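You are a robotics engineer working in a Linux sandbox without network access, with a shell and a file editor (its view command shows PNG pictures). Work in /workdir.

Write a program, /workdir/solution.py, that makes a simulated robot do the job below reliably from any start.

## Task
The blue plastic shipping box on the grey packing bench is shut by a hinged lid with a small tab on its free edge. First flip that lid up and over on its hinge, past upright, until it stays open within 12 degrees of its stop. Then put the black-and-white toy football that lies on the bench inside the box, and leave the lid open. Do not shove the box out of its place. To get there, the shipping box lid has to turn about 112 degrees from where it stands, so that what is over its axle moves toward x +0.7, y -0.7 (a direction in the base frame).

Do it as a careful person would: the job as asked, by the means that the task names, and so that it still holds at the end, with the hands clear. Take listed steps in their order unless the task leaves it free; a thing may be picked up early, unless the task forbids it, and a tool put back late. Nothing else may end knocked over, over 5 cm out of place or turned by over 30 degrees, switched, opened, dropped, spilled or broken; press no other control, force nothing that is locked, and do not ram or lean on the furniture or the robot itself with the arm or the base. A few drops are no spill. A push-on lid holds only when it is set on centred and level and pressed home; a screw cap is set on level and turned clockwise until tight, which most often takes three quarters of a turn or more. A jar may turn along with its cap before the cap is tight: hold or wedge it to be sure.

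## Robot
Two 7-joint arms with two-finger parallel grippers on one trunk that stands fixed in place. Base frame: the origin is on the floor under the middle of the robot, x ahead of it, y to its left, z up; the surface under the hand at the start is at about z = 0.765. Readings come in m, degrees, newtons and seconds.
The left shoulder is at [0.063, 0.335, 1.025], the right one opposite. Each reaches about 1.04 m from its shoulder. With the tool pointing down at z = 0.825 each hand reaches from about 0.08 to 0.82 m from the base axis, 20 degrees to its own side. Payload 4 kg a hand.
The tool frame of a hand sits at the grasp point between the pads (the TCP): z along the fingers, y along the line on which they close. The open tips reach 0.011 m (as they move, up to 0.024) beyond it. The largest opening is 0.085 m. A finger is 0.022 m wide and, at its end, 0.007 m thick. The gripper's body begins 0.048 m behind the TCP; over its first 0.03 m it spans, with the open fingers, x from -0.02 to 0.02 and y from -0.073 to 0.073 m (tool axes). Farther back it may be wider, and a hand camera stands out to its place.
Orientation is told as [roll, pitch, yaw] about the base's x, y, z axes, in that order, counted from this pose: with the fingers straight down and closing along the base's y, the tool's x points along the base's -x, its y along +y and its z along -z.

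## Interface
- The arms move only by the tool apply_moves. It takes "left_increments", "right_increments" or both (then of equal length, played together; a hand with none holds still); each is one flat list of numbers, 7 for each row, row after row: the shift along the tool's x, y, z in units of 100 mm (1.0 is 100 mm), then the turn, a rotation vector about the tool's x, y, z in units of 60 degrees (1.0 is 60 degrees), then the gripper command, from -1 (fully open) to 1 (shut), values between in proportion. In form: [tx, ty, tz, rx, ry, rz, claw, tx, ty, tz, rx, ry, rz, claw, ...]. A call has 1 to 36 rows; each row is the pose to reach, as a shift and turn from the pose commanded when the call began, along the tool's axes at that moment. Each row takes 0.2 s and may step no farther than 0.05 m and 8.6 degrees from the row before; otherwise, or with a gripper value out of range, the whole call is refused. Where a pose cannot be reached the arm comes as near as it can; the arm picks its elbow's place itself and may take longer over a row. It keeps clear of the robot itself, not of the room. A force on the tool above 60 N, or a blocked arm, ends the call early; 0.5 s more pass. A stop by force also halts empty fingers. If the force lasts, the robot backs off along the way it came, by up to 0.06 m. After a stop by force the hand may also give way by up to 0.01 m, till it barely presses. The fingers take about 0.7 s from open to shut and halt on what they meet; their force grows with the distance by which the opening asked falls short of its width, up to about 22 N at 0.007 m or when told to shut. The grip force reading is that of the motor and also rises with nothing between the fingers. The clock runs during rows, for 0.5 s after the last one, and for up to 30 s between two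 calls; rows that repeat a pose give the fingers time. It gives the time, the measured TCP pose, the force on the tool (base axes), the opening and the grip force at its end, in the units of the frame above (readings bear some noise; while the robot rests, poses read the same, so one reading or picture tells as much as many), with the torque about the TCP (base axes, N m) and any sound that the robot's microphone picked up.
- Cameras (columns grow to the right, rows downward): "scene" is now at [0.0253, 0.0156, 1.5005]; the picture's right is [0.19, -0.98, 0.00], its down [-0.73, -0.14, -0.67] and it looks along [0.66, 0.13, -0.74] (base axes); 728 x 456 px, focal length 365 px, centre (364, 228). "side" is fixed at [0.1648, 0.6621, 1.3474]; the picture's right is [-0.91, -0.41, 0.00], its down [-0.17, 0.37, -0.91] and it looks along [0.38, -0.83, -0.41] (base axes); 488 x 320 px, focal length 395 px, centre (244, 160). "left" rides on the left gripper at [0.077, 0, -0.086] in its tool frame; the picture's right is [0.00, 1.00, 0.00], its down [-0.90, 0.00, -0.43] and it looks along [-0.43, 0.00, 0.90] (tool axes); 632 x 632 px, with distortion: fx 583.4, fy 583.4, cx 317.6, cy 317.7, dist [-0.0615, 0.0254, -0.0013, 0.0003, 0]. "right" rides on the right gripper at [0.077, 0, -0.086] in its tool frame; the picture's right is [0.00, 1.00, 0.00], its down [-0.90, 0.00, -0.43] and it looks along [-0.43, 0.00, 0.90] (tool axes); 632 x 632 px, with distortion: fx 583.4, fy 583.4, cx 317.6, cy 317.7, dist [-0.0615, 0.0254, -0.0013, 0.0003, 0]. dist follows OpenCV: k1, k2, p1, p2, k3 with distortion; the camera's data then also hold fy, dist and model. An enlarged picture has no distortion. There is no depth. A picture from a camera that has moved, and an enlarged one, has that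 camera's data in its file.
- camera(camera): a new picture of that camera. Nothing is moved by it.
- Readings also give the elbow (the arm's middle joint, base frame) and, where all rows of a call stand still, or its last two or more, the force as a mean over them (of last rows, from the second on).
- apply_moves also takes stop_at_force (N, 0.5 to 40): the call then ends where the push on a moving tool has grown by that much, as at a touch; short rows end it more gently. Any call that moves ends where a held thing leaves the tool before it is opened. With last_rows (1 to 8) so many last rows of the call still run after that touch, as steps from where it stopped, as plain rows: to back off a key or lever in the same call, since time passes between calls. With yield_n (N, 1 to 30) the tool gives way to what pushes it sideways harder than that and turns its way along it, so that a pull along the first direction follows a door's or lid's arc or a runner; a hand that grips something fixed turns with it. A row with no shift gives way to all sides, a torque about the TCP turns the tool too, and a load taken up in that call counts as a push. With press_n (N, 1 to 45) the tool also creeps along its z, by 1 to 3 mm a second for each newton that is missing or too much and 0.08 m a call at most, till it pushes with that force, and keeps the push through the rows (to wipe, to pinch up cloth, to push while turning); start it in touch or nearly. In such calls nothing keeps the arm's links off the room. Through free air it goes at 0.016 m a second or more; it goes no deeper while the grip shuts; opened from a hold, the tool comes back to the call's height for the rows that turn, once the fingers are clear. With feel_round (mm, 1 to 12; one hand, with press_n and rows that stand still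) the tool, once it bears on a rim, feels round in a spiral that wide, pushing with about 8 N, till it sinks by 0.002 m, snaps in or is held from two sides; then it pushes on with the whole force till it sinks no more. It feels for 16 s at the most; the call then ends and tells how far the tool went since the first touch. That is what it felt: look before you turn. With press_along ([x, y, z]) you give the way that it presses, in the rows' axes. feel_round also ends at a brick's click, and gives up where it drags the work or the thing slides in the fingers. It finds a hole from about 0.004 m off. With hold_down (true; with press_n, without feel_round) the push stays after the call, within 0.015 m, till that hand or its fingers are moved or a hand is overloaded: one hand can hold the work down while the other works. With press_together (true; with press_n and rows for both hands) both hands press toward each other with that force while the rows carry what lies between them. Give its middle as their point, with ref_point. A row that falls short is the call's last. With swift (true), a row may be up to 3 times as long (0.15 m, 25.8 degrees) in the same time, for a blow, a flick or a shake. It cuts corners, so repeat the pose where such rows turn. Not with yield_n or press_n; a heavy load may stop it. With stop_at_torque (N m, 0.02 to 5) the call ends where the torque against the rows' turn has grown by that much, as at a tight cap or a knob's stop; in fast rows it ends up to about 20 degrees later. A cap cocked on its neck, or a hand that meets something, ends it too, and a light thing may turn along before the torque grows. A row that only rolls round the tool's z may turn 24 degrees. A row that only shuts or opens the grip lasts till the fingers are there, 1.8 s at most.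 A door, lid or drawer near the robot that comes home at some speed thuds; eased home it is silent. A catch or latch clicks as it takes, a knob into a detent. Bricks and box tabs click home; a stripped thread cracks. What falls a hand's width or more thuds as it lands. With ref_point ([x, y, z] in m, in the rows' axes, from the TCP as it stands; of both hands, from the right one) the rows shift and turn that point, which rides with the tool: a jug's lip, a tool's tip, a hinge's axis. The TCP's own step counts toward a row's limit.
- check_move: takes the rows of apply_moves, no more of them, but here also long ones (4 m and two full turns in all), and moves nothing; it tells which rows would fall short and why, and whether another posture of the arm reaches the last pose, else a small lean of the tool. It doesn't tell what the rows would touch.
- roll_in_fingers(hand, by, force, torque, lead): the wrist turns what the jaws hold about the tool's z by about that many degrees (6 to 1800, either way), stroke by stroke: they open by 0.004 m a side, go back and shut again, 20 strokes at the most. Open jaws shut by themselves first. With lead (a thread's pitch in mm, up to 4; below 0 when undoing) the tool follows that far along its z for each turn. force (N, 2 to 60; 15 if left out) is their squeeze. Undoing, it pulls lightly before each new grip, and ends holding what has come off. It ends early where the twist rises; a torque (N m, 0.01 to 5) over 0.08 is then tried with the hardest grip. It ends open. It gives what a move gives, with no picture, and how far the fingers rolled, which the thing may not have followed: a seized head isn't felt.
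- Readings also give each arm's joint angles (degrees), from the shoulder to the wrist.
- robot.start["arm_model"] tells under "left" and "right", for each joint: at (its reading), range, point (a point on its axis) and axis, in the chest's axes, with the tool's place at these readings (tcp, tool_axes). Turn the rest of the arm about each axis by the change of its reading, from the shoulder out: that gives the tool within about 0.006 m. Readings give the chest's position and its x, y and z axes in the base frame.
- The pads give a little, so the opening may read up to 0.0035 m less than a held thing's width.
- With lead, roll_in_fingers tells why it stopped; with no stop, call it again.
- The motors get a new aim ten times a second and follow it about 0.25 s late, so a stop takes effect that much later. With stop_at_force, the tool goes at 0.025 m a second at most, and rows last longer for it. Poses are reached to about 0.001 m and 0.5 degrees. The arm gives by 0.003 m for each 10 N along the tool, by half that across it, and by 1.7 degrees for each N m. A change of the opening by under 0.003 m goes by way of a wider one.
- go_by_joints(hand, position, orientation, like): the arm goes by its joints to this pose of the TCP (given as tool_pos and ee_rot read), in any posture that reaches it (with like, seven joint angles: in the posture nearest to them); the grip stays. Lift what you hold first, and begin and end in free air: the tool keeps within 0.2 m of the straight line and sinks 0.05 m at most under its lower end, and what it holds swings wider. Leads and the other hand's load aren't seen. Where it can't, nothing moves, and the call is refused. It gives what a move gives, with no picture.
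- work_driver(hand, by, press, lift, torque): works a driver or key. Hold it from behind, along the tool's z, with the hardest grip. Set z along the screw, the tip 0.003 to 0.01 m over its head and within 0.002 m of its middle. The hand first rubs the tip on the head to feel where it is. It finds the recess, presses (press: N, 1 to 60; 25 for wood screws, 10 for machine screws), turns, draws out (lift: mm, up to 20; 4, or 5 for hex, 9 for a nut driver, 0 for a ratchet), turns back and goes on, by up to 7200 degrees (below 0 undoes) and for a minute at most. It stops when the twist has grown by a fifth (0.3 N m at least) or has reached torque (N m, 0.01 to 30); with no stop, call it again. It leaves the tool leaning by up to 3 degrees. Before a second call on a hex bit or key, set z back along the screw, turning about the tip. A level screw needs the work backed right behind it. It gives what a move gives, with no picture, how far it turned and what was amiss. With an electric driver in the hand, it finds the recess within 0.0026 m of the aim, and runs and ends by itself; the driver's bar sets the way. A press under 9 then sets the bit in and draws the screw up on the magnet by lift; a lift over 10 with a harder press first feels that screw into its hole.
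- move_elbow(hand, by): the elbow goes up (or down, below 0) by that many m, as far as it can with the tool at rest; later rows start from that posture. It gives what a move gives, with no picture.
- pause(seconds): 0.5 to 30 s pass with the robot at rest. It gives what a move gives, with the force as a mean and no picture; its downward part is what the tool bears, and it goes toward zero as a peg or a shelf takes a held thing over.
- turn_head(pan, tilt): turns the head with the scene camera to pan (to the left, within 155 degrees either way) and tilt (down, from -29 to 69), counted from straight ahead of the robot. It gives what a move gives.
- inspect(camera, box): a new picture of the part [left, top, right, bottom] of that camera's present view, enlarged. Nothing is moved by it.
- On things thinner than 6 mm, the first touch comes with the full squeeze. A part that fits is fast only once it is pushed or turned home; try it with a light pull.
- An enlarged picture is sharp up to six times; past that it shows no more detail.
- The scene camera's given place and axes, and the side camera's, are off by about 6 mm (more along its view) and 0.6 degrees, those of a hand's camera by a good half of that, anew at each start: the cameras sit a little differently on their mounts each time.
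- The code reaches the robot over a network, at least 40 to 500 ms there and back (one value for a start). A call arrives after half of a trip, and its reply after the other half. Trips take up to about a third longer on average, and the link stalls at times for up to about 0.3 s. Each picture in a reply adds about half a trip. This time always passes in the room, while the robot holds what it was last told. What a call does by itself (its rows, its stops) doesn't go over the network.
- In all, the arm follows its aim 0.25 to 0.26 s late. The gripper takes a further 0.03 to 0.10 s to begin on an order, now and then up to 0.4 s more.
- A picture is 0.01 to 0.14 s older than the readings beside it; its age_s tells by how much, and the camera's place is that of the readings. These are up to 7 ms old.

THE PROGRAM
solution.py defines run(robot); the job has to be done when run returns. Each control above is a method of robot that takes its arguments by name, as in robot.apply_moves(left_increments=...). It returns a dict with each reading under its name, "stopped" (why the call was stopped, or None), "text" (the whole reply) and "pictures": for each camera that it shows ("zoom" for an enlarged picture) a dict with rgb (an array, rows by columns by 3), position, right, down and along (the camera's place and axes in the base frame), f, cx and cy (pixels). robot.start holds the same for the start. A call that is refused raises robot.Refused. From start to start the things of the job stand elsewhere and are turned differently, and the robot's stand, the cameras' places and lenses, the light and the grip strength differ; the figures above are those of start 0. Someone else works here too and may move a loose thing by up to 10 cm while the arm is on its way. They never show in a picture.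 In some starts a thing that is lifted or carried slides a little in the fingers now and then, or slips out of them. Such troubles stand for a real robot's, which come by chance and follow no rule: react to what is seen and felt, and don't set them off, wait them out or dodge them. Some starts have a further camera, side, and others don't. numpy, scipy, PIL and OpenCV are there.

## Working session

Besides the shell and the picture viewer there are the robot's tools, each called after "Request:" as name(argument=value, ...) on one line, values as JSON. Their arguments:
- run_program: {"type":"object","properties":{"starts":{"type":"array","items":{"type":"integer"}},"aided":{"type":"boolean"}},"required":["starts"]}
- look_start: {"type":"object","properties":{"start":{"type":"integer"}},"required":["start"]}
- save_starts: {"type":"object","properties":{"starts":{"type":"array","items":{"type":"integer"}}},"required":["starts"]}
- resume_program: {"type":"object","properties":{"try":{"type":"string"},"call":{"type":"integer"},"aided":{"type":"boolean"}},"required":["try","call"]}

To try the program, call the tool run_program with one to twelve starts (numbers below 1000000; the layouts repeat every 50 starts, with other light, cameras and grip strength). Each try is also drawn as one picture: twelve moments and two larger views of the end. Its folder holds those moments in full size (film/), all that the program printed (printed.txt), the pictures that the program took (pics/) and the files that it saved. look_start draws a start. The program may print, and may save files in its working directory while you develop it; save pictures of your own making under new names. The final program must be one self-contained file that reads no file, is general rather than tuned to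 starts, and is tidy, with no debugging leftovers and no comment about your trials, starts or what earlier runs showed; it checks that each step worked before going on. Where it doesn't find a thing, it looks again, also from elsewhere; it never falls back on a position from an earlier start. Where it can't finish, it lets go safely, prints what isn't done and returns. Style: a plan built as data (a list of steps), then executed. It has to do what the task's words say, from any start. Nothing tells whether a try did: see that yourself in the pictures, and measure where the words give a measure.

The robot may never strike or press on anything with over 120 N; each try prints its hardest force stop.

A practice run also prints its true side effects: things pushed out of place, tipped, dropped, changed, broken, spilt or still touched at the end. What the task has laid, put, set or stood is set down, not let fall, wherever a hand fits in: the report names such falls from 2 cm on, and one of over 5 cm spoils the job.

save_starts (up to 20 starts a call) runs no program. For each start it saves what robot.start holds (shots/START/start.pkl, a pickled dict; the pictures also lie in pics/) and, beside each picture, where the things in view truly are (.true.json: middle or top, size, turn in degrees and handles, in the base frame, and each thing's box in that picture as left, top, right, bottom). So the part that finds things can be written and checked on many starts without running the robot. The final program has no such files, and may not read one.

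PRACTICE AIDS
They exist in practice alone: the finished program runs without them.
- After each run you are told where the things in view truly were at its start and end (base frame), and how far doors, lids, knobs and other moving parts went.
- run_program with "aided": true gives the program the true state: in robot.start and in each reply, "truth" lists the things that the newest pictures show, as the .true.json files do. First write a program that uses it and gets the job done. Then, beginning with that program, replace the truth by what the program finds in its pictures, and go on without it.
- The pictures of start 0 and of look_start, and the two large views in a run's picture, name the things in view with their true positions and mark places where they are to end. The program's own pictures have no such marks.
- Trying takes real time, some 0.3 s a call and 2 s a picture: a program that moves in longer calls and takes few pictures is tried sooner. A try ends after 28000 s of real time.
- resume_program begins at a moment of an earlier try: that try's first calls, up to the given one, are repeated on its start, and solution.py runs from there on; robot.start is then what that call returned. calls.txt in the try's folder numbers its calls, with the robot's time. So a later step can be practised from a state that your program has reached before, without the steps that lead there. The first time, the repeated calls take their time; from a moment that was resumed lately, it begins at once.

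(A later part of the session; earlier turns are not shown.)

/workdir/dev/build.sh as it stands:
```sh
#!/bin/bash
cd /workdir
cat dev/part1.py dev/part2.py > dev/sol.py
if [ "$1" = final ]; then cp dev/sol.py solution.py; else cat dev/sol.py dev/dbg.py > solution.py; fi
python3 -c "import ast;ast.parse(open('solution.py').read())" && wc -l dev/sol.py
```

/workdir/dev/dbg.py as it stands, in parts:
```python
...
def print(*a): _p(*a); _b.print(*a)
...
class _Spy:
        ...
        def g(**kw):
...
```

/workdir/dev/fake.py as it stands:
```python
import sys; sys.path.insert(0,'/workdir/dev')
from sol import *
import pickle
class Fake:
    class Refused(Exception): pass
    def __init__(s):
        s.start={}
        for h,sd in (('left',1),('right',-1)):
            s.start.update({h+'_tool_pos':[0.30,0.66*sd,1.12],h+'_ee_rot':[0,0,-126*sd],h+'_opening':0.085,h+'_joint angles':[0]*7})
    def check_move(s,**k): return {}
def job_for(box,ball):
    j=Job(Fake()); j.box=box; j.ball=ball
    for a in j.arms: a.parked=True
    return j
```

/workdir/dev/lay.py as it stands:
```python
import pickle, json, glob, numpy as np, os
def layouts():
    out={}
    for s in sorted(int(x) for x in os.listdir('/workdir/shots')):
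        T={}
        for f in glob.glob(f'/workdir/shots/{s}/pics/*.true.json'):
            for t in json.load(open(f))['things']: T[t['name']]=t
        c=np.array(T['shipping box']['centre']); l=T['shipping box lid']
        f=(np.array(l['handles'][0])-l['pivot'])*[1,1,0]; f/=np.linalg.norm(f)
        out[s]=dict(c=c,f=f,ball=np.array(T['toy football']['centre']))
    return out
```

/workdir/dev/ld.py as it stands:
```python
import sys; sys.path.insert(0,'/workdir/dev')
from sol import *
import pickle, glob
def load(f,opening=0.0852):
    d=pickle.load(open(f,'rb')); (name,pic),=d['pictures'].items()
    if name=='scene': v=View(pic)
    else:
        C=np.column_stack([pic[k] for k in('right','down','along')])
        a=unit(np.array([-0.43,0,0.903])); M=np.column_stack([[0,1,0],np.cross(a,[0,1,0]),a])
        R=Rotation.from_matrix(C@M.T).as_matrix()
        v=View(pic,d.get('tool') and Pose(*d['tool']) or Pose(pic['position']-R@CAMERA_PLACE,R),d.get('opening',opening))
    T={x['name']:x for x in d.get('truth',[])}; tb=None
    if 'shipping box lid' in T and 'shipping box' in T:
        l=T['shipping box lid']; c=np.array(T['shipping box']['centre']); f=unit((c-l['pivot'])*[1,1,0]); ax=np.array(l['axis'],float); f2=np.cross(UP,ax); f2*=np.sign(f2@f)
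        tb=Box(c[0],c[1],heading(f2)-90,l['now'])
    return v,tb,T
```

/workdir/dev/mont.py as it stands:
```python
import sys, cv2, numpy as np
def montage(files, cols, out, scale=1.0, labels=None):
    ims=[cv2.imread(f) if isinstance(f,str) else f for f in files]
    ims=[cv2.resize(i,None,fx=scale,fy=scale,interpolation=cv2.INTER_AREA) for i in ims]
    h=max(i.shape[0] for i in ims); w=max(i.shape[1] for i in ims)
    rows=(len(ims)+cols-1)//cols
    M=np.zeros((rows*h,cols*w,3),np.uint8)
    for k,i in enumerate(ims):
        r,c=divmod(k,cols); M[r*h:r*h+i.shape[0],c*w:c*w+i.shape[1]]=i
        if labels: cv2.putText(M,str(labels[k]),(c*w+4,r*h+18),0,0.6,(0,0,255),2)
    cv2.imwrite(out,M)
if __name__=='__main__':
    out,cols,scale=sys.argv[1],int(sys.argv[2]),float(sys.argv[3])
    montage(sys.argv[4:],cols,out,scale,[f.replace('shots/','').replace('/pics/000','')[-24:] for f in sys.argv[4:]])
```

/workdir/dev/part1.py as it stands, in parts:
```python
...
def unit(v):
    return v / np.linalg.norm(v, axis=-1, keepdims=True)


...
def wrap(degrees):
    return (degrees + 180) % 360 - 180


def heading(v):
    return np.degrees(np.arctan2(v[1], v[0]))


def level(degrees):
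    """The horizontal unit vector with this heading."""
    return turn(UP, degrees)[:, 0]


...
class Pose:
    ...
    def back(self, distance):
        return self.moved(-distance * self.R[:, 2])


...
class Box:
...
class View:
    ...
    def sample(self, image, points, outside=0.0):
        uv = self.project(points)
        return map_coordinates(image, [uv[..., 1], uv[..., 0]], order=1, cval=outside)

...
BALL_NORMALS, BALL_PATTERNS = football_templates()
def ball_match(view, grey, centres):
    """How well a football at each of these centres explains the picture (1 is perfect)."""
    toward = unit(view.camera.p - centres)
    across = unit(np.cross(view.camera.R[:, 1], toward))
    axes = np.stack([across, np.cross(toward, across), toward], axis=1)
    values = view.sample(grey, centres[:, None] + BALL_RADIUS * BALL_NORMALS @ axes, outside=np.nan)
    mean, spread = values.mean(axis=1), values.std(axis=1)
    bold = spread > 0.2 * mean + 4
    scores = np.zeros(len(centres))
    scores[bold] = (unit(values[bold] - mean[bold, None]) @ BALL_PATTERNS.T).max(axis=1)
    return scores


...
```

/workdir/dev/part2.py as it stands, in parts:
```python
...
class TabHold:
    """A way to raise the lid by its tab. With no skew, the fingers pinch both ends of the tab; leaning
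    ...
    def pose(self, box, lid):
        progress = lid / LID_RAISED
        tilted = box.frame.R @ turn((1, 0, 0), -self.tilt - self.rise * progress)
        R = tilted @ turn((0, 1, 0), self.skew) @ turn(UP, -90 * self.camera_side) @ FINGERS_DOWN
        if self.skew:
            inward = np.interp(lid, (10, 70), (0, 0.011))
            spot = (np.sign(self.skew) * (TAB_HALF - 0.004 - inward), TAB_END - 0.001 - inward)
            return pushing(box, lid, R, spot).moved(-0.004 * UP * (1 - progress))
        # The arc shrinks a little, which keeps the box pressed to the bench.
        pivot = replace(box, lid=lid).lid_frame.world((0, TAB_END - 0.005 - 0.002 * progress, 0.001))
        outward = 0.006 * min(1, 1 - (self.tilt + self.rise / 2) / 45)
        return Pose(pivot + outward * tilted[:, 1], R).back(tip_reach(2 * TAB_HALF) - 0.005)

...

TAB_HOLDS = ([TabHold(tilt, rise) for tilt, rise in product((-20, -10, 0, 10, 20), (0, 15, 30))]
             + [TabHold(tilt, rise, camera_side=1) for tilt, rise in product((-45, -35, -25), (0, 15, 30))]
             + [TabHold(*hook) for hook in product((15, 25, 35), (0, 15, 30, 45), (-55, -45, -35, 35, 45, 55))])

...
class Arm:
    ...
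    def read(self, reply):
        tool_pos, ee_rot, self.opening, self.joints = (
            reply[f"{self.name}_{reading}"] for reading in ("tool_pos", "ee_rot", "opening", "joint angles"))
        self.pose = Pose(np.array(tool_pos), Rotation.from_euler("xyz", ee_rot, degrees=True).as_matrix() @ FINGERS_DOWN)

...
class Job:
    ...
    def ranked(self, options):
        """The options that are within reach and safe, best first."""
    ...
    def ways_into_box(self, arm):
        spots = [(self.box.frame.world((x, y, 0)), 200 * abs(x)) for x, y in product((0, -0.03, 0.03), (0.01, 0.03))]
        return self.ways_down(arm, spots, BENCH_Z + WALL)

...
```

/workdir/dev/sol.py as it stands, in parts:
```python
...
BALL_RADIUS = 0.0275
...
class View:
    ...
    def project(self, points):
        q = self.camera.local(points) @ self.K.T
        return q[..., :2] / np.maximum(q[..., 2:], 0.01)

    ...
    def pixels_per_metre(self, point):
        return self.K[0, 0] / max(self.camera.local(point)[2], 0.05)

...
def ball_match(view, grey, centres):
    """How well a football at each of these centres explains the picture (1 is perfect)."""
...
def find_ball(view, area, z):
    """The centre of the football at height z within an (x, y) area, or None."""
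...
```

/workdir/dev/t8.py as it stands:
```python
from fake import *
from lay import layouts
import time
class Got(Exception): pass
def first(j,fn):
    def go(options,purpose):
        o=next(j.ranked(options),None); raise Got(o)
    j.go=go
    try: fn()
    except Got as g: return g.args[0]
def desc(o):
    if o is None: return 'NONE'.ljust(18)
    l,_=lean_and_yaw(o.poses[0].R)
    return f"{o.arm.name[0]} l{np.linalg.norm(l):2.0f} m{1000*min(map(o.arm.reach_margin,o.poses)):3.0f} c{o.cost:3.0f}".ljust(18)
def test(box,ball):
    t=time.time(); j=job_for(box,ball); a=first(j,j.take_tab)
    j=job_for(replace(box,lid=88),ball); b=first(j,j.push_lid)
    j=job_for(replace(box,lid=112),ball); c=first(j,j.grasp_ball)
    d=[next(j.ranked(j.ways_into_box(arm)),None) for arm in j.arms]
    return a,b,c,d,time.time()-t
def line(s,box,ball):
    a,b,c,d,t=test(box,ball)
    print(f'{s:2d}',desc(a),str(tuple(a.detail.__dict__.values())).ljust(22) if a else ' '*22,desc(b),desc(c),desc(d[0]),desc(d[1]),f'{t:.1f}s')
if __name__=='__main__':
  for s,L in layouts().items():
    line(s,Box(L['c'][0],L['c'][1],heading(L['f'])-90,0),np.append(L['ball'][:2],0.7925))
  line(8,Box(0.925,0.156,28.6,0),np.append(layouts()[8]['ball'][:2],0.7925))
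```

```bash
cd /workdir; cut -c1-210 runs/013_start8/log.txt | head -70; echo; cut -c1-210 runs/013_start4/log.txt | head -40
```

```text
== find the box t=0
    #1 t=8.3 joints left -> [0.3, 0.6606, 1.12] J [-52.7, 12.9, 2.2, 78.1, -0.6, 89.0, 1.0] None
    #2 t=16.4 joints right -> [0.3001, -0.6597, 1.12] J [-52.9, 12.8, 1.8, 78.3, -0.6, 89.0, 0.8] None
    #4 camera scene TRUE box(0.853,0.130,17.4,lid -0.0) ball [0.39, -0.228, 0.792]
   box Box(0.8424,0.1203,15.1,lid 0.0) ball [ 0.386  -0.224   0.7925] cpu 0.8
== measure the box t=17.6
    #6 t=23.0 left 18 rows -> [0.7195, 0.0776, 1.11] rpy [14.0, 43.2, -129.5] open 0.0851 grip 0.1 F [-0.8, -0.1, 0.8] J [30, 43, -20, 49, 58, 79, -94]  
    went to a place to look from: left cost 9 lean 45 margin 0.064 
    #7 camera left TRUE box(0.853,0.130,17.4,lid -0.0) ball [0.39, -0.228, 0.792]
   box Box(0.8546,0.1315,17.8,lid 0.0) ball [ 0.386  -0.224   0.7925] cpu 1.3
== take hold of the tab t=23.0
    #9 t=29.2 left 19 rows -> [0.7064, 0.2199, 0.8997] rpy [-44.8, 24.9, 108.2] open 0.0851 grip 0.1 F [1.1, -1.1, -1.5] J [-5, 40, -26, 110, 136, 26, -76]  
    went to the tab: left cost 60 lean 50 margin 0.094 TabHold(tilt=25, rise=0, skew=-45, camera_side=-1)
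    #10 camera left TRUE box(0.853,0.130,17.4,lid -0.0) ball [0.39, -0.228, 0.792]
    fit Box(0.8569,0.1303,17.6,lid 0.0) mismatch 0.0001
    #11 t=32.7 left 4 rows -> [0.7067, 0.2212, 0.9009] rpy [-44.9, 24.9, 108.1] open 0.0 grip 19.7 F [0.8, 0.0, -0.3] J [-6, 40, -26, 110, 136, 26, -76]  
    #12 t=35.8 left 7 rows -> [0.7557, 0.215, 0.863] rpy [-44.8, 24.9, 108.1] open 0.0 grip 20.4 F [-0.3, -0.4, 0.1] J [-4, 48, -24, 101, 136, 26, -73]  
    #13 camera left TRUE box(0.853,0.130,17.4,lid -0.0) ball [0.39, -0.228, 0.792]
    fit Box(0.8549,0.1301,17.5,lid 0.0) mismatch 0.0000
    #14 t=38.5 left 4 rows -> [0.7852, 0.2134, 0.8365] rpy [-44.9, 24.9, 107.6] open 0.0 grip 19.6 F [-1.0, -0.1, -0.5] J [-4, 53, -24, 95, 137, 24, -72]  
    #15 camera left TRUE box(0.853,0.130,17.4,lid -0.0) ball [0.39, -0.228, 0.792]
    fit Box(0.8542,0.1299,17.6,lid 0.0) mismatch 0.0000
   box Box(0.8549,0.1301,17.5,lid 0.0) ball [ 0.386  -0.224   0.7925] cpu 1.8
== raise the lid t=38.5
    #16 t=50.3 left 36 rows -> [0.84, 0.0759, 1.0253] rpy [-44.9, 24.9, 107.6] open 0.0 grip 20.2 F [-0.3, -0.1, 1.3] J [48, 53, 59, 66, 123, -33, -107]  
    #17 t=51.4 left 2 rows -> [0.834, 0.0948, 1.0206] rpy [-44.9, 25.0, 107.6] open 0.0 grip 19.9 F [-0.3, 0.2, -0.8] J [47, 51, 57, 70, 122, -31, -102]  
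    #18 t=52.6 left 3 rows -> [0.8339, 0.0959, 1.0714] rpy [-44.8, 24.9, 107.7] open 0.0 grip 19.6 F [0.0, 0.9, 0.2] J [48, 50, 61, 65, 125, -38, -107]  
    #19 t=54.9 left 4 rows -> [0.834, 0.0957, 1.0707] rpy [-44.8, 24.9, 107.7] open 0.0854 grip 0.0 F [-0.3, 0.2, -0.6] J [48, 50, 61, 65, 125, -38, -107]  
   box Box(0.8549,0.1301,17.5,lid 86.0) ball [ 0.386  -0.224   0.7925] cpu 0.0
== see the lid stand t=54.9
    #21 t=56.6 left 4 rows -> [0.7125, 0.1206, 1.1464] rpy [-26.8, 37.6, 126.4] open 0.0854 grip 0.0 F [-0.3, -0.2, 0.6] J [59, 32, 69, 79, 129, -48, -120]  
    went to a place to look from: left cost 14 lean 45 margin 0.066 
    #22 camera left TRUE box(0.856,0.131,15.7,lid 86.1) ball [0.39, -0.228, 0.792]
   box Box(0.8583,0.1302,16.0,lid 85.7) ball [ 0.386  -0.224   0.7925] cpu 1.4
== push the lid to its stop t=56.6
    #24 t=60.9 left 4 rows -> [0.8499, 0.1167, 1.0813] rpy [-26.5, 37.6, 122.0] open 0.0854 grip 0.1 F [-0.3, 0.4, -1.2] J [35, 50, 57, 54, 117, -53, -116]  
    went to the raised lid: left cost 22 lean 45 margin 0.040 
    #25 t=63.9 left 4 rows -> [0.8495, 0.1163, 1.0806] rpy [-26.5, 37.6, 122.0] open 0.0 grip 29.2 F [0.0, -0.5, 0.1] J [35, 50, 57, 54, 117, -53, -116]  
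    #26 t=67.4 left 8 rows -> [0.8503, 0.1159, 1.011] rpy [-26.5, 37.6, 122.0] open 0.0 grip 29.3 F [-0.7, -0.3, -0.1] J [36, 52, 53, 62, 112, -44, -108]  
    #27 t=72.4 left 16 rows -> [0.879, 0.0185, 1.0144] rpy [-26.5, 37.6, 122.0] open 0.0 grip 28.3 F [0.1, 0.2, 0.1] J [38, 61, 58, 42, 117, -50, -129]  
    #28 t=74.2 left 6 rows -> [0.8496, 0.1155, 1.0121] rpy [-26.5, 37.7, 121.9] open 0.0 grip 28.8 F [0.3, 0.4, -0.3] J [36, 52, 52, 62, 113, -44, -108]  
    #29 t=75.7 left 4 rows -> [0.8497, 0.1165, 1.0815] rpy [-26.5, 37.5, 122.0] open 0.0 grip 28.9 F [0.5, -0.1, -0.4] J [35, 50, 56, 54, 118, -53, -117]  
    #30 t=77.9 left 4 rows -> [0.8497, 0.1164, 1.0814] rpy [-26.5, 37.6, 122.0] open 0.0852 grip 0.0 F [0.3, 0.3, 0.8] J [35, 50, 56, 54, 118, -53, -116]  
   box Box(0.8583,0.1302,16.0,lid 111.0) ball [ 0.386  -0.224   0.7925] cpu 0.4
== see the lid stay open t=77.9
    #32 t=79.6 left 4 rows -> [0.7165, 0.119, 1.1461] rpy [-26.3, 38.0, 126.5] open 0.0852 grip 0.1 F [-0.6, -0.2, -0.6] J [58, 33, 68, 78, 129, -48, -120]  
    went to a place to look from: left cost 14 lean 45 margin 0.067 
    #33 camera left TRUE box(0.856,0.131,15.7,lid 112.0) ball [0.39, -0.228, 0.792]
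   box Box(0.8574,0.1302,16.1,lid 111.4) ball [ 0.386  -0.224   0.7925] cpu 1.4
== find the football t=79.6
    #35 t=85.4 left 17 rows -> [0.3663, -0.2295, 1.0418] rpy [-3.8, 14.5, 60.0] open 0.0852 grip 0.0 F [-0.7, 0.3, -0.2] J [74, 44, 45, 53, 137, -87, -100]  
    went to a place to look from: left cost 0 lean 15 margin 0.064 
    #36 camera left TRUE box(0.856,0.131,15.7,lid 112.0) ball [0.39, -0.228, 0.792]
   box Box(0.8574,0.1302,16.1,lid 111.4) ball [ 0.39   -0.231   0.7925] cpu 1.7
== grasp the football t=85.4
    #38 t=92.9 left 5 rows -> [0.391, -0.1849, 0.9189] rpy [0.2, 19.8, 90.4] open 0.0852 grip 0.1 F [0.0, -0.8, 1.0] J [78, 43, 48, 83, 126, -61, -107]  
    went to the football: left cost 8 lean 20 margin 0.096 
    #39 camera left TRUE box(0.856,0.131,15.7,lid 112.0) ball [0.39, -0.228, 0.792]
    #40 t=94.8 left 4 rows -> [0.3916, -0.1847, 0.9193] rpy [0.1, 19.8, 90.3] open 0.075 grip 0.3 F [-0.4, 0.3, -0.2] J [78, 43, 48, 83, 126, -61, -107]  
    #41 t=98.6 left 8 rows -> [0.3941, -0.2104, 0.8442] rpy [0.1, 19.8, 90.4] open 0.075 grip 0.0 F [-0.5, 0.8, -0.3] J [76, 51, 44, 83, 121, -55, -103]  
    #42 camera left TRUE box(0.856,0.131,15.7,lid 112.0) ball [0.39, -0.228, 0.792]
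    #43 t=101.7 left 6 rows -> [0.3914, -0.2287, 0.7924] rpy [0.1, 19.8, 90.3] open 0.075 grip 0.1 F [0.0, 0.4, 0.1] J [75, 56, 41, 82, 117, -51, -102]  
    #44 camera left TRUE box(0.856,0.131,15.7,lid 112.0) ball [0.39, -0.228, 0.792]
   box Box(0.8574,0.1302,16.1,lid 111.4) ball [ 0.389  -0.229   0.7925] cpu 3.9
Could not grasp the football: the football has been moved.
    #45 t=104.0 left 7 rows -> [0.3932, -0.1841, 0.9182] rpy [0.1, 19.8, 90.3] open 0.075 grip 0.1 F [0.4, 0.5, -1.1] J [77, 43, 47, 83, 127, -61, -107]  
    #46 t=105.7 left 4 rows -> [0.3934, -0.1839, 0.9182] rpy [0.1, 19.8, 90.3] open 0.0851 grip 0.1 F [0.4, -0.1, 0.4] J [77, 43, 47, 83, 127, -61, -107]  
== find the football t=105.7
    #48 t=107.5 left 5 rows -> [0.3693, -0.2342, 1.0415] rpy [-3.9, 14.3, 59.7] open 0.0851 grip 0.1 F [-0.2, 0.1, -0.2] J [73, 44, 45, 51, 137, -87, -100]  
    went to a place to look from: left cost 0 lean 15 margin 0.059 

== find the box t=0
    #1 t=7.9 joints left -> [0.2999, 0.6603, 1.1202] J [-52.1, 12.8, 2.6, 78.2, -0.4, 89.0, 0.6] None
    #2 t=16.0 joints right -> [0.2996, -0.6601, 1.12] J [-51.8, 12.5, 3.1, 78.6, -0.7, 88.6, 1.0] None
    #4 camera scene TRUE box(0.809,-0.024,86.0,lid -0.0) ball [0.46, -0.18, 0.792]
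   box Box(0.8108,-0.0303,-92.9,lid 0.0) ball [ 0.459  -0.19    0.7925] cpu 0.8
== measure the box t=17.3
    #6 t=23.1 left 21 rows -> [0.6797, -0.051, 1.1107] rpy [14.6, 42.8, -140.1] open 0.0853 grip 0.1 F [-0.4, 0.2, -0.1] J [39, 47, -26, 43, 62, 82, -92]  
    went to a place to look from: left cost 9 lean 45 margin 0.044 
    #7 camera left TRUE box(0.809,-0.024,86.0,lid -0.0) ball [0.46, -0.18, 0.792]
   box Box(0.8070,-0.0217,-94.1,lid 0.0) ball [ 0.459  -0.19    0.7925] cpu 1.3
== take hold of the tab t=23.1
    #8 t=30.3 left 21 rows -> [0.2995, 0.6591, 1.124] rpy [0.1, 0.2, -126.0] open 0.0853 grip 0.2 F [-0.1, 0.1, -0.1] J [-54, 13, 0, 78, 0, 90, 0]  
    #9 t=31.9 joints left -> [0.3006, 0.6601, 1.1203] J [-54.1, 12.8, 0.1, 78.1, -0.1, 88.9, 0.2] None
    #11 t=37.8 right 22 rows -> [0.8203, -0.0229, 0.9389] rpy [-0.2, 44.7, 175.8] open 0.0855 grip 0.1 F [-0.1, -0.6, 0.8] J [29, 54, -3, 58, 45, 38, -63]  
    went to the tab: right cost 25 lean 45 margin 0.037 TabHold(tilt=-45, rise=0, skew=0.0, camera_side=1)
    #12 camera right TRUE box(0.809,-0.024,86.0,lid -0.0) ball [0.46, -0.18, 0.792]
    fit Box(0.8076,-0.0235,-93.8,lid 0.0) mismatch 0.0014
    #13 t=43.0 right 7 rows -> [0.8631, -0.0277, 0.8966] rpy [-0.2, 44.7, 175.8] open 0.0855 grip 0.1 F [-0.5, 0.2, 0.4] J [27, 62, -4, 48, 44, 38, -59]  
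    #14 camera right TRUE box(0.906,-0.015,87.7,lid -0.0) ball [0.46, -0.18, 0.792]
    fit Box(0.9043,-0.0260,-92.5,lid 0.0) mismatch 0.0181
   box Box(0.8076,-0.0234,-93.8,lid 0.0) ball [ 0.459  -0.19    0.7925] cpu 1.6
Could not take hold of the tab: the box has been moved.
    #15 t=44.7 right 4 rows -> [0.8207, -0.0221, 0.9397] rpy [-0.1, 44.7, 175.8] open 0.0855 grip 0.1 F [-0.3, 0.1, -0.1] J [30, 54, -2, 57, 44, 38, -63]  
== measure the box t=44.7
    #17 t=47.0 right 7 rows -> [0.6897, -0.0718, 1.1147] rpy [-0.1, 44.9, -157.3] open 0.0855 grip 0.1 F [-0.7, 0.9, 0.0] J [0, 26, -34, 82, 30, 33, -21]  
    went to a place to look from: right cost 8 lean 45 margin 0.067 
    #18 camera right TRUE box(0.906,-0.015,87.7,lid -0.0) ball [0.46, -0.18, 0.792]
   box Box(0.9015,-0.0138,-92.1,lid 0.0) ball [ 0.459  -0.19    0.7925] cpu 0.3
== take hold of the tab t=47.0
   box Box(0.9015,-0.0138,-92.1,lid 0.0) ball [ 0.459  -0.19    0.7925] cpu 0.1
Could not take hold of the tab: no arm can get to the tab.
== measure the box t=47.0
    #20 t=49.6 right 3 rows -> [0.7843, -0.0616, 1.1123] rpy [-0.3, 44.9, -159.4] open 0.0855 grip 0.1 F [-0.1, 0.3, 0.0] J [5, 38, -31, 61, 31, 41, -17]  
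    went to a place to look from: right cost 8 lean 45 margin 0.092 
    #21 camera right TRUE box(0.906,-0.015,87.7,lid -0.0) ball [0.46, -0.18, 0.792]
   box Box(0.9030,-0.0137,-92.1,lid 0.0) ball [ 0.459  -0.19    0.7925] cpu 0.3
== take hold of the tab t=49.6
   box Box(0.9030,-0.0137,-92.1,lid 0.0) ball [ 0.459  -0.19    0.7925] cpu 0.2
Could not take hold of the tab: no arm can get to the tab.
== measure the box t=49.6
```

View /workdir/runs/013_start8/film.png

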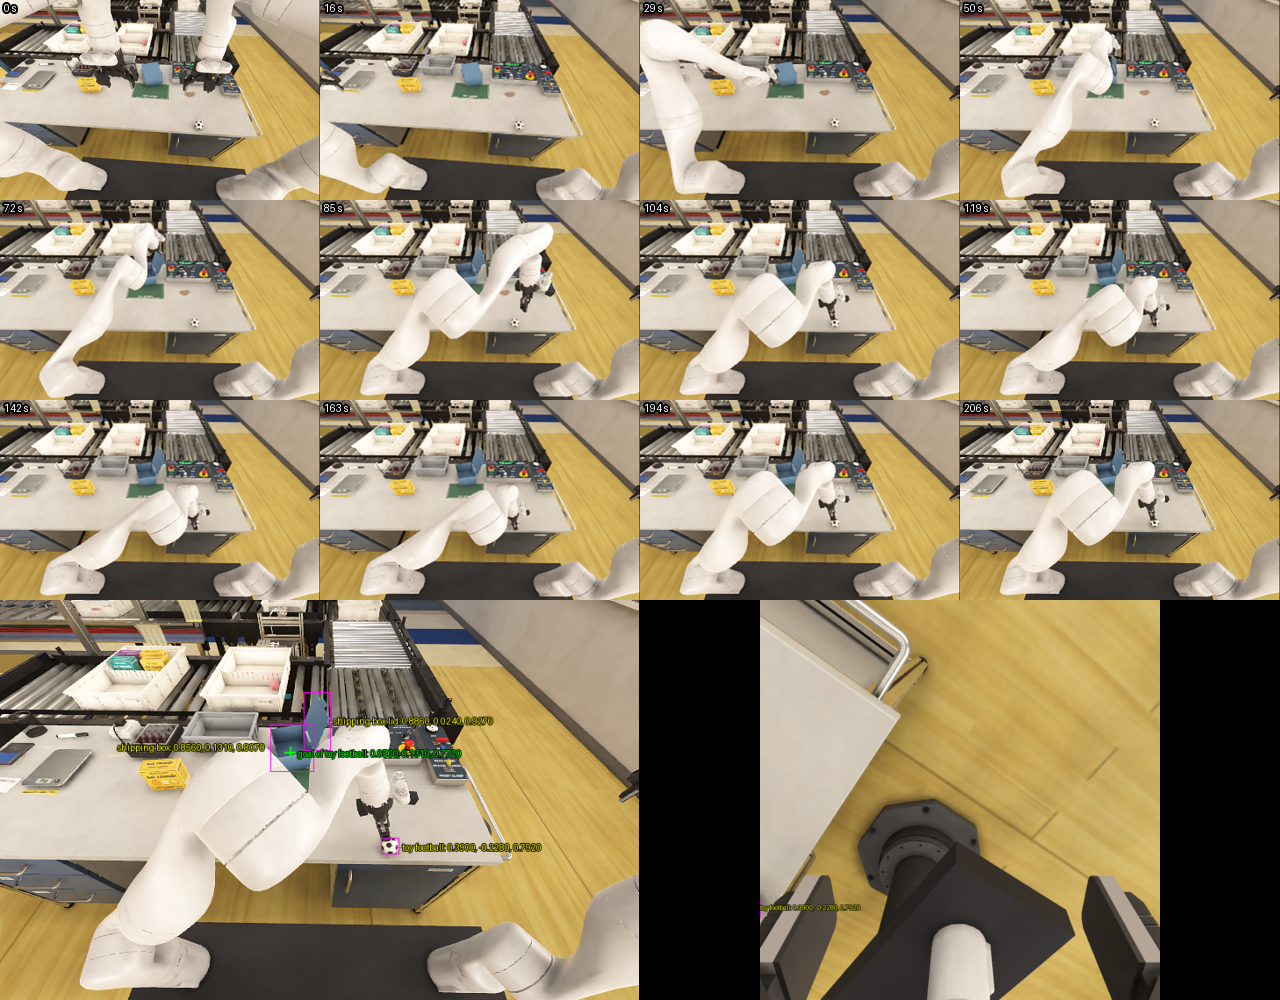

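```bash
cd /workdir/dev; cat > t13.py <<'E'
from ld import *
from mont import montage
import sys
ims=[]
for f in sys.argv[1:]:
    v,tb,T=load(f); c=np.array(T['toy football']['centre']); c[2]=0.7925
    steps=0.001*np.arange(-6,7); g=c+np.array(list(product(steps,steps,[0])))
    blur=0.0018*v.pixels_per_metre(c); grey=cv2.GaussianBlur(v.grey,(0,0),max(0.4,blur-0.4))
    s=ball_match(v,grey,g); print(f,s.max().round(3),(g[s.argmax()]-c).round(4),find_ball(v,[(x-0.03,x+0.03) for x in c[:2]],0.7925))
    im=v.rgb.astype(np.uint8)[...,::-1].copy(); u=v.project(c); cv2.circle(im,tuple(u.astype(int)),int(BALL_RADIUS*v.pixels_per_metre(c)),(0,0,255),1); ims.append(im)
montage(ims,len(ims),'m1.png',0.6)
E
python3 t13.py ../runs/013_start8/cam039.pkl ../runs/013_start8/cam042.pkl ../runs/013_start8/cam044.pkl; grep -n -A8 "grasp the football t" ../runs/013_start8/log.txt | grep -c camera;  grep "camera\|Could" ../runs/013_start8/log.txt | cut -c1-40 | tail -32 | tr '\n' ' '
```

```text
../runs/013_start8/cam039.pkl 0.921 [-0.004 -0.006  0.   ] [ 0.386  -0.234   0.7925]
../runs/013_start8/cam042.pkl 0.827 [-0.003 -0.001  0.   ] [ 0.387  -0.229   0.7925]
../runs/013_start8/cam044.pkl 0.636 [-0.004 -0.006  0.   ] None
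18
    #22 camera left TRUE box(0.856,0.131     #33 camera left TRUE box(0.856,0.131     #36 camera left TRUE box(0.856,0.131     #39 camera left TRUE box(0.856,0.131     #42 camera left TRUE box(0.856,0.131     #44 camera left TRUE box(0.856,0.131 Could not grasp the football: the footba     #49 camera left TRUE box(0.856,0.131     #52 camera left TRUE box(0.856,0.131     #55 camera left TRUE box(0.856,0.131     #57 camera left TRUE box(0.856,0.131 Could not grasp the football: the footba     #62 camera left TRUE box(0.856,0.131     #65 camera left TRUE box(0.856,0.131     #68 camera left TRUE box(0.856,0.131     #70 camera left TRUE box(0.856,0.131 Could not grasp the football: the footba     #75 camera left TRUE box(0.856,0.131     #78 camera left TRUE box(0.856,0.131     #81 camera left TRUE box(0.856,0.131     #83 camera left TRUE box(0.856,0.131 Could not grasp the football: the footba     #88 camera left TRUE box(0.856,0.131     #91 camera left TRUE box(0.856,0.131     #94 camera left TRUE box(0.856,0.131     #96 camera left TRUE box(0.856,0.131 Could not grasp the football: the footba     #101 camera left TRUE box(0.856,0.13     #104 camera left TRUE box(0.856,0.13     #107 camera left TRUE box(0.856,0.13     #109 camera left TRUE box(0.856,0.13 Could not grasp the football: the footba 
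```

View /workdir/dev/m1.png

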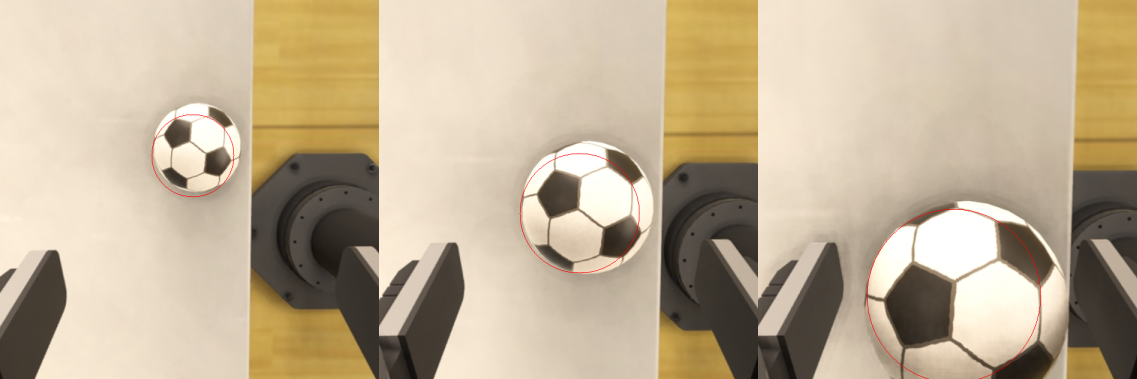

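```bash
cd /workdir; nproc; python3 - <<'E'
s=open('dev/part1.py').read()
old=s[s.index("    values = view.sample(grey, centres[:, None]"):s.index("    scores = np.zeros(len(centres))")]
new='''    values = view.sample(grey, centres[:, None] + BALL_RADIUS * BALL_NORMALS @ axes, outside=np.nan)
    seen = np.isfinite(values)
    mean = np.nansum(values, axis=1) / np.maximum(seen.sum(axis=1), 1)
    values = np.where(seen, values - mean[:, None], 0)
    bold = (seen.mean(axis=1) > 0.7) & (values.std(axis=1) > 0.2 * mean + 4)
'''
s=s.replace(old,new).replace("unit(values[bold] - mean[bold, None])","unit(values[bold])")
open('dev/part1.py','w').write(s)
s=open('dev/part2.py').read()
s=s.replace("""        outward = 0.006 * min(1, 1 - (self.tilt + self.rise / 2) / 45)
""","""        outward = np.interp(self.tilt + self.rise / 2, (-60, -45, 0, 45), (0.0085, 0.006, 0.006, 0))
""")
s=s.replace("""(0, 15, 30))]
             + [TabHold(*hook)""","""(0, 15, 30))]
             + [TabHold(tilt, 0, camera_side=1) for tilt in (-55, -60)]
             + [TabHold(*hook)""")
open('dev/part2.py','w').write(s)
E
dev/build.sh; cd dev; python3 t13.py ../runs/013_start8/cam044.pkl ../runs/013_start8/cam057.pkl ../runs/013_start8/cam070.pkl
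cat > mc.py <<'E'
import os; os.environ['OMP_NUM_THREADS']=os.environ['OPENBLAS_NUM_THREADS']='1'
from t8 import *
from multiprocessing import Pool
Ls=layouts()
def one(a):
    s,h=a; L=Ls[s]; c=L['c']+0.085*level(h); box=Box(c[0],c[1],heading(L['f'])-90,0); ball=np.append(L['ball'][:2],0.7925)
    j=job_for(box,ball); a=first(j,j.take_tab)
    j=job_for(replace(box,lid=86),ball); b=first(j,j.push_lid)
    j=job_for(replace(box,lid=112),ball); d=[next(j.ranked(j.ways_into_box(arm)),None) for arm in j.arms]
    fall=min([o.poses[1].back(-0.002).p[2]-0.7965 for o in d if o],default=None)
    return s,h,box,a and a.detail,bool(b),fall
if __name__=='__main__':
    far=[s for s in Ls if Ls[s]['c'][0]>0.66 or Ls[s]['c'][0]<0.47 or abs(Ls[s]['c'][1])>0.3]
    print(far)
    R=Pool(os.cpu_count()).map(one,list(product(far,range(0,360,45))))
    bad=0
    for s,h,box,a,b,fall in R:
        if not(a and b and fall is not None) or a.skew or a.tilt<-45 or fall>0.005: print(s,h,f'({box.x:.3f},{box.y:.3f},{wrap(box.yaw):.0f})',a and tuple(a.__dict__.values()),b,fall and round(fall,3))
        bad+=not(a and b and fall is not None)
    print(bad,'of',len(Ls)*8)
E
time python3 mc.py
```

```text
2
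984 dev/sol.py
../runs/013_start8/cam044.pkl 0.696 [-0.004 -0.003  0.   ] None
../runs/013_start8/cam057.pkl 0.707 [-0.004 -0.004  0.   ] [ 0.386  -0.232   0.7925]
../runs/013_start8/cam070.pkl 0.7 [ 0.    -0.002  0.   ] [ 0.39   -0.23    0.7925]
[1, 3, 4, 8, 9, 11, 13, 14, 16, 18, 21, 22, 26, 28, 29]
4 0 (0.894,-0.024,-94) (-60, 0, 0.0, 1) False None
4 45 (0.869,0.036,-94) (-60, 0, 0.0, 1) False None
4 315 (0.869,-0.084,-94) (-55, 0, 0.0, 1) True None
8 0 (0.938,0.130,17) (35, 0, -45, -1) True None
8 45 (0.913,0.190,17) (25, 0, -45, -1) True None
8 90 (0.853,0.215,17) (25, 0, -45, -1) True 0.006
8 270 (0.853,0.045,17) (25, 0, -45, -1) True 0.01
8 315 (0.913,0.070,17) (35, 0, -45, -1) True None
13 0 (0.801,0.183,-171) (25, 0, 45, -1) True 0.0
13 45 (0.776,0.243,-171) (25, 0, 45, -1) True 0.0
13 315 (0.776,0.123,-171) (-60, 0, 0.0, 1) True 0.0
6 of 240
real	3m1.093s
user	5m55.457s
sys	0m0.147s
```

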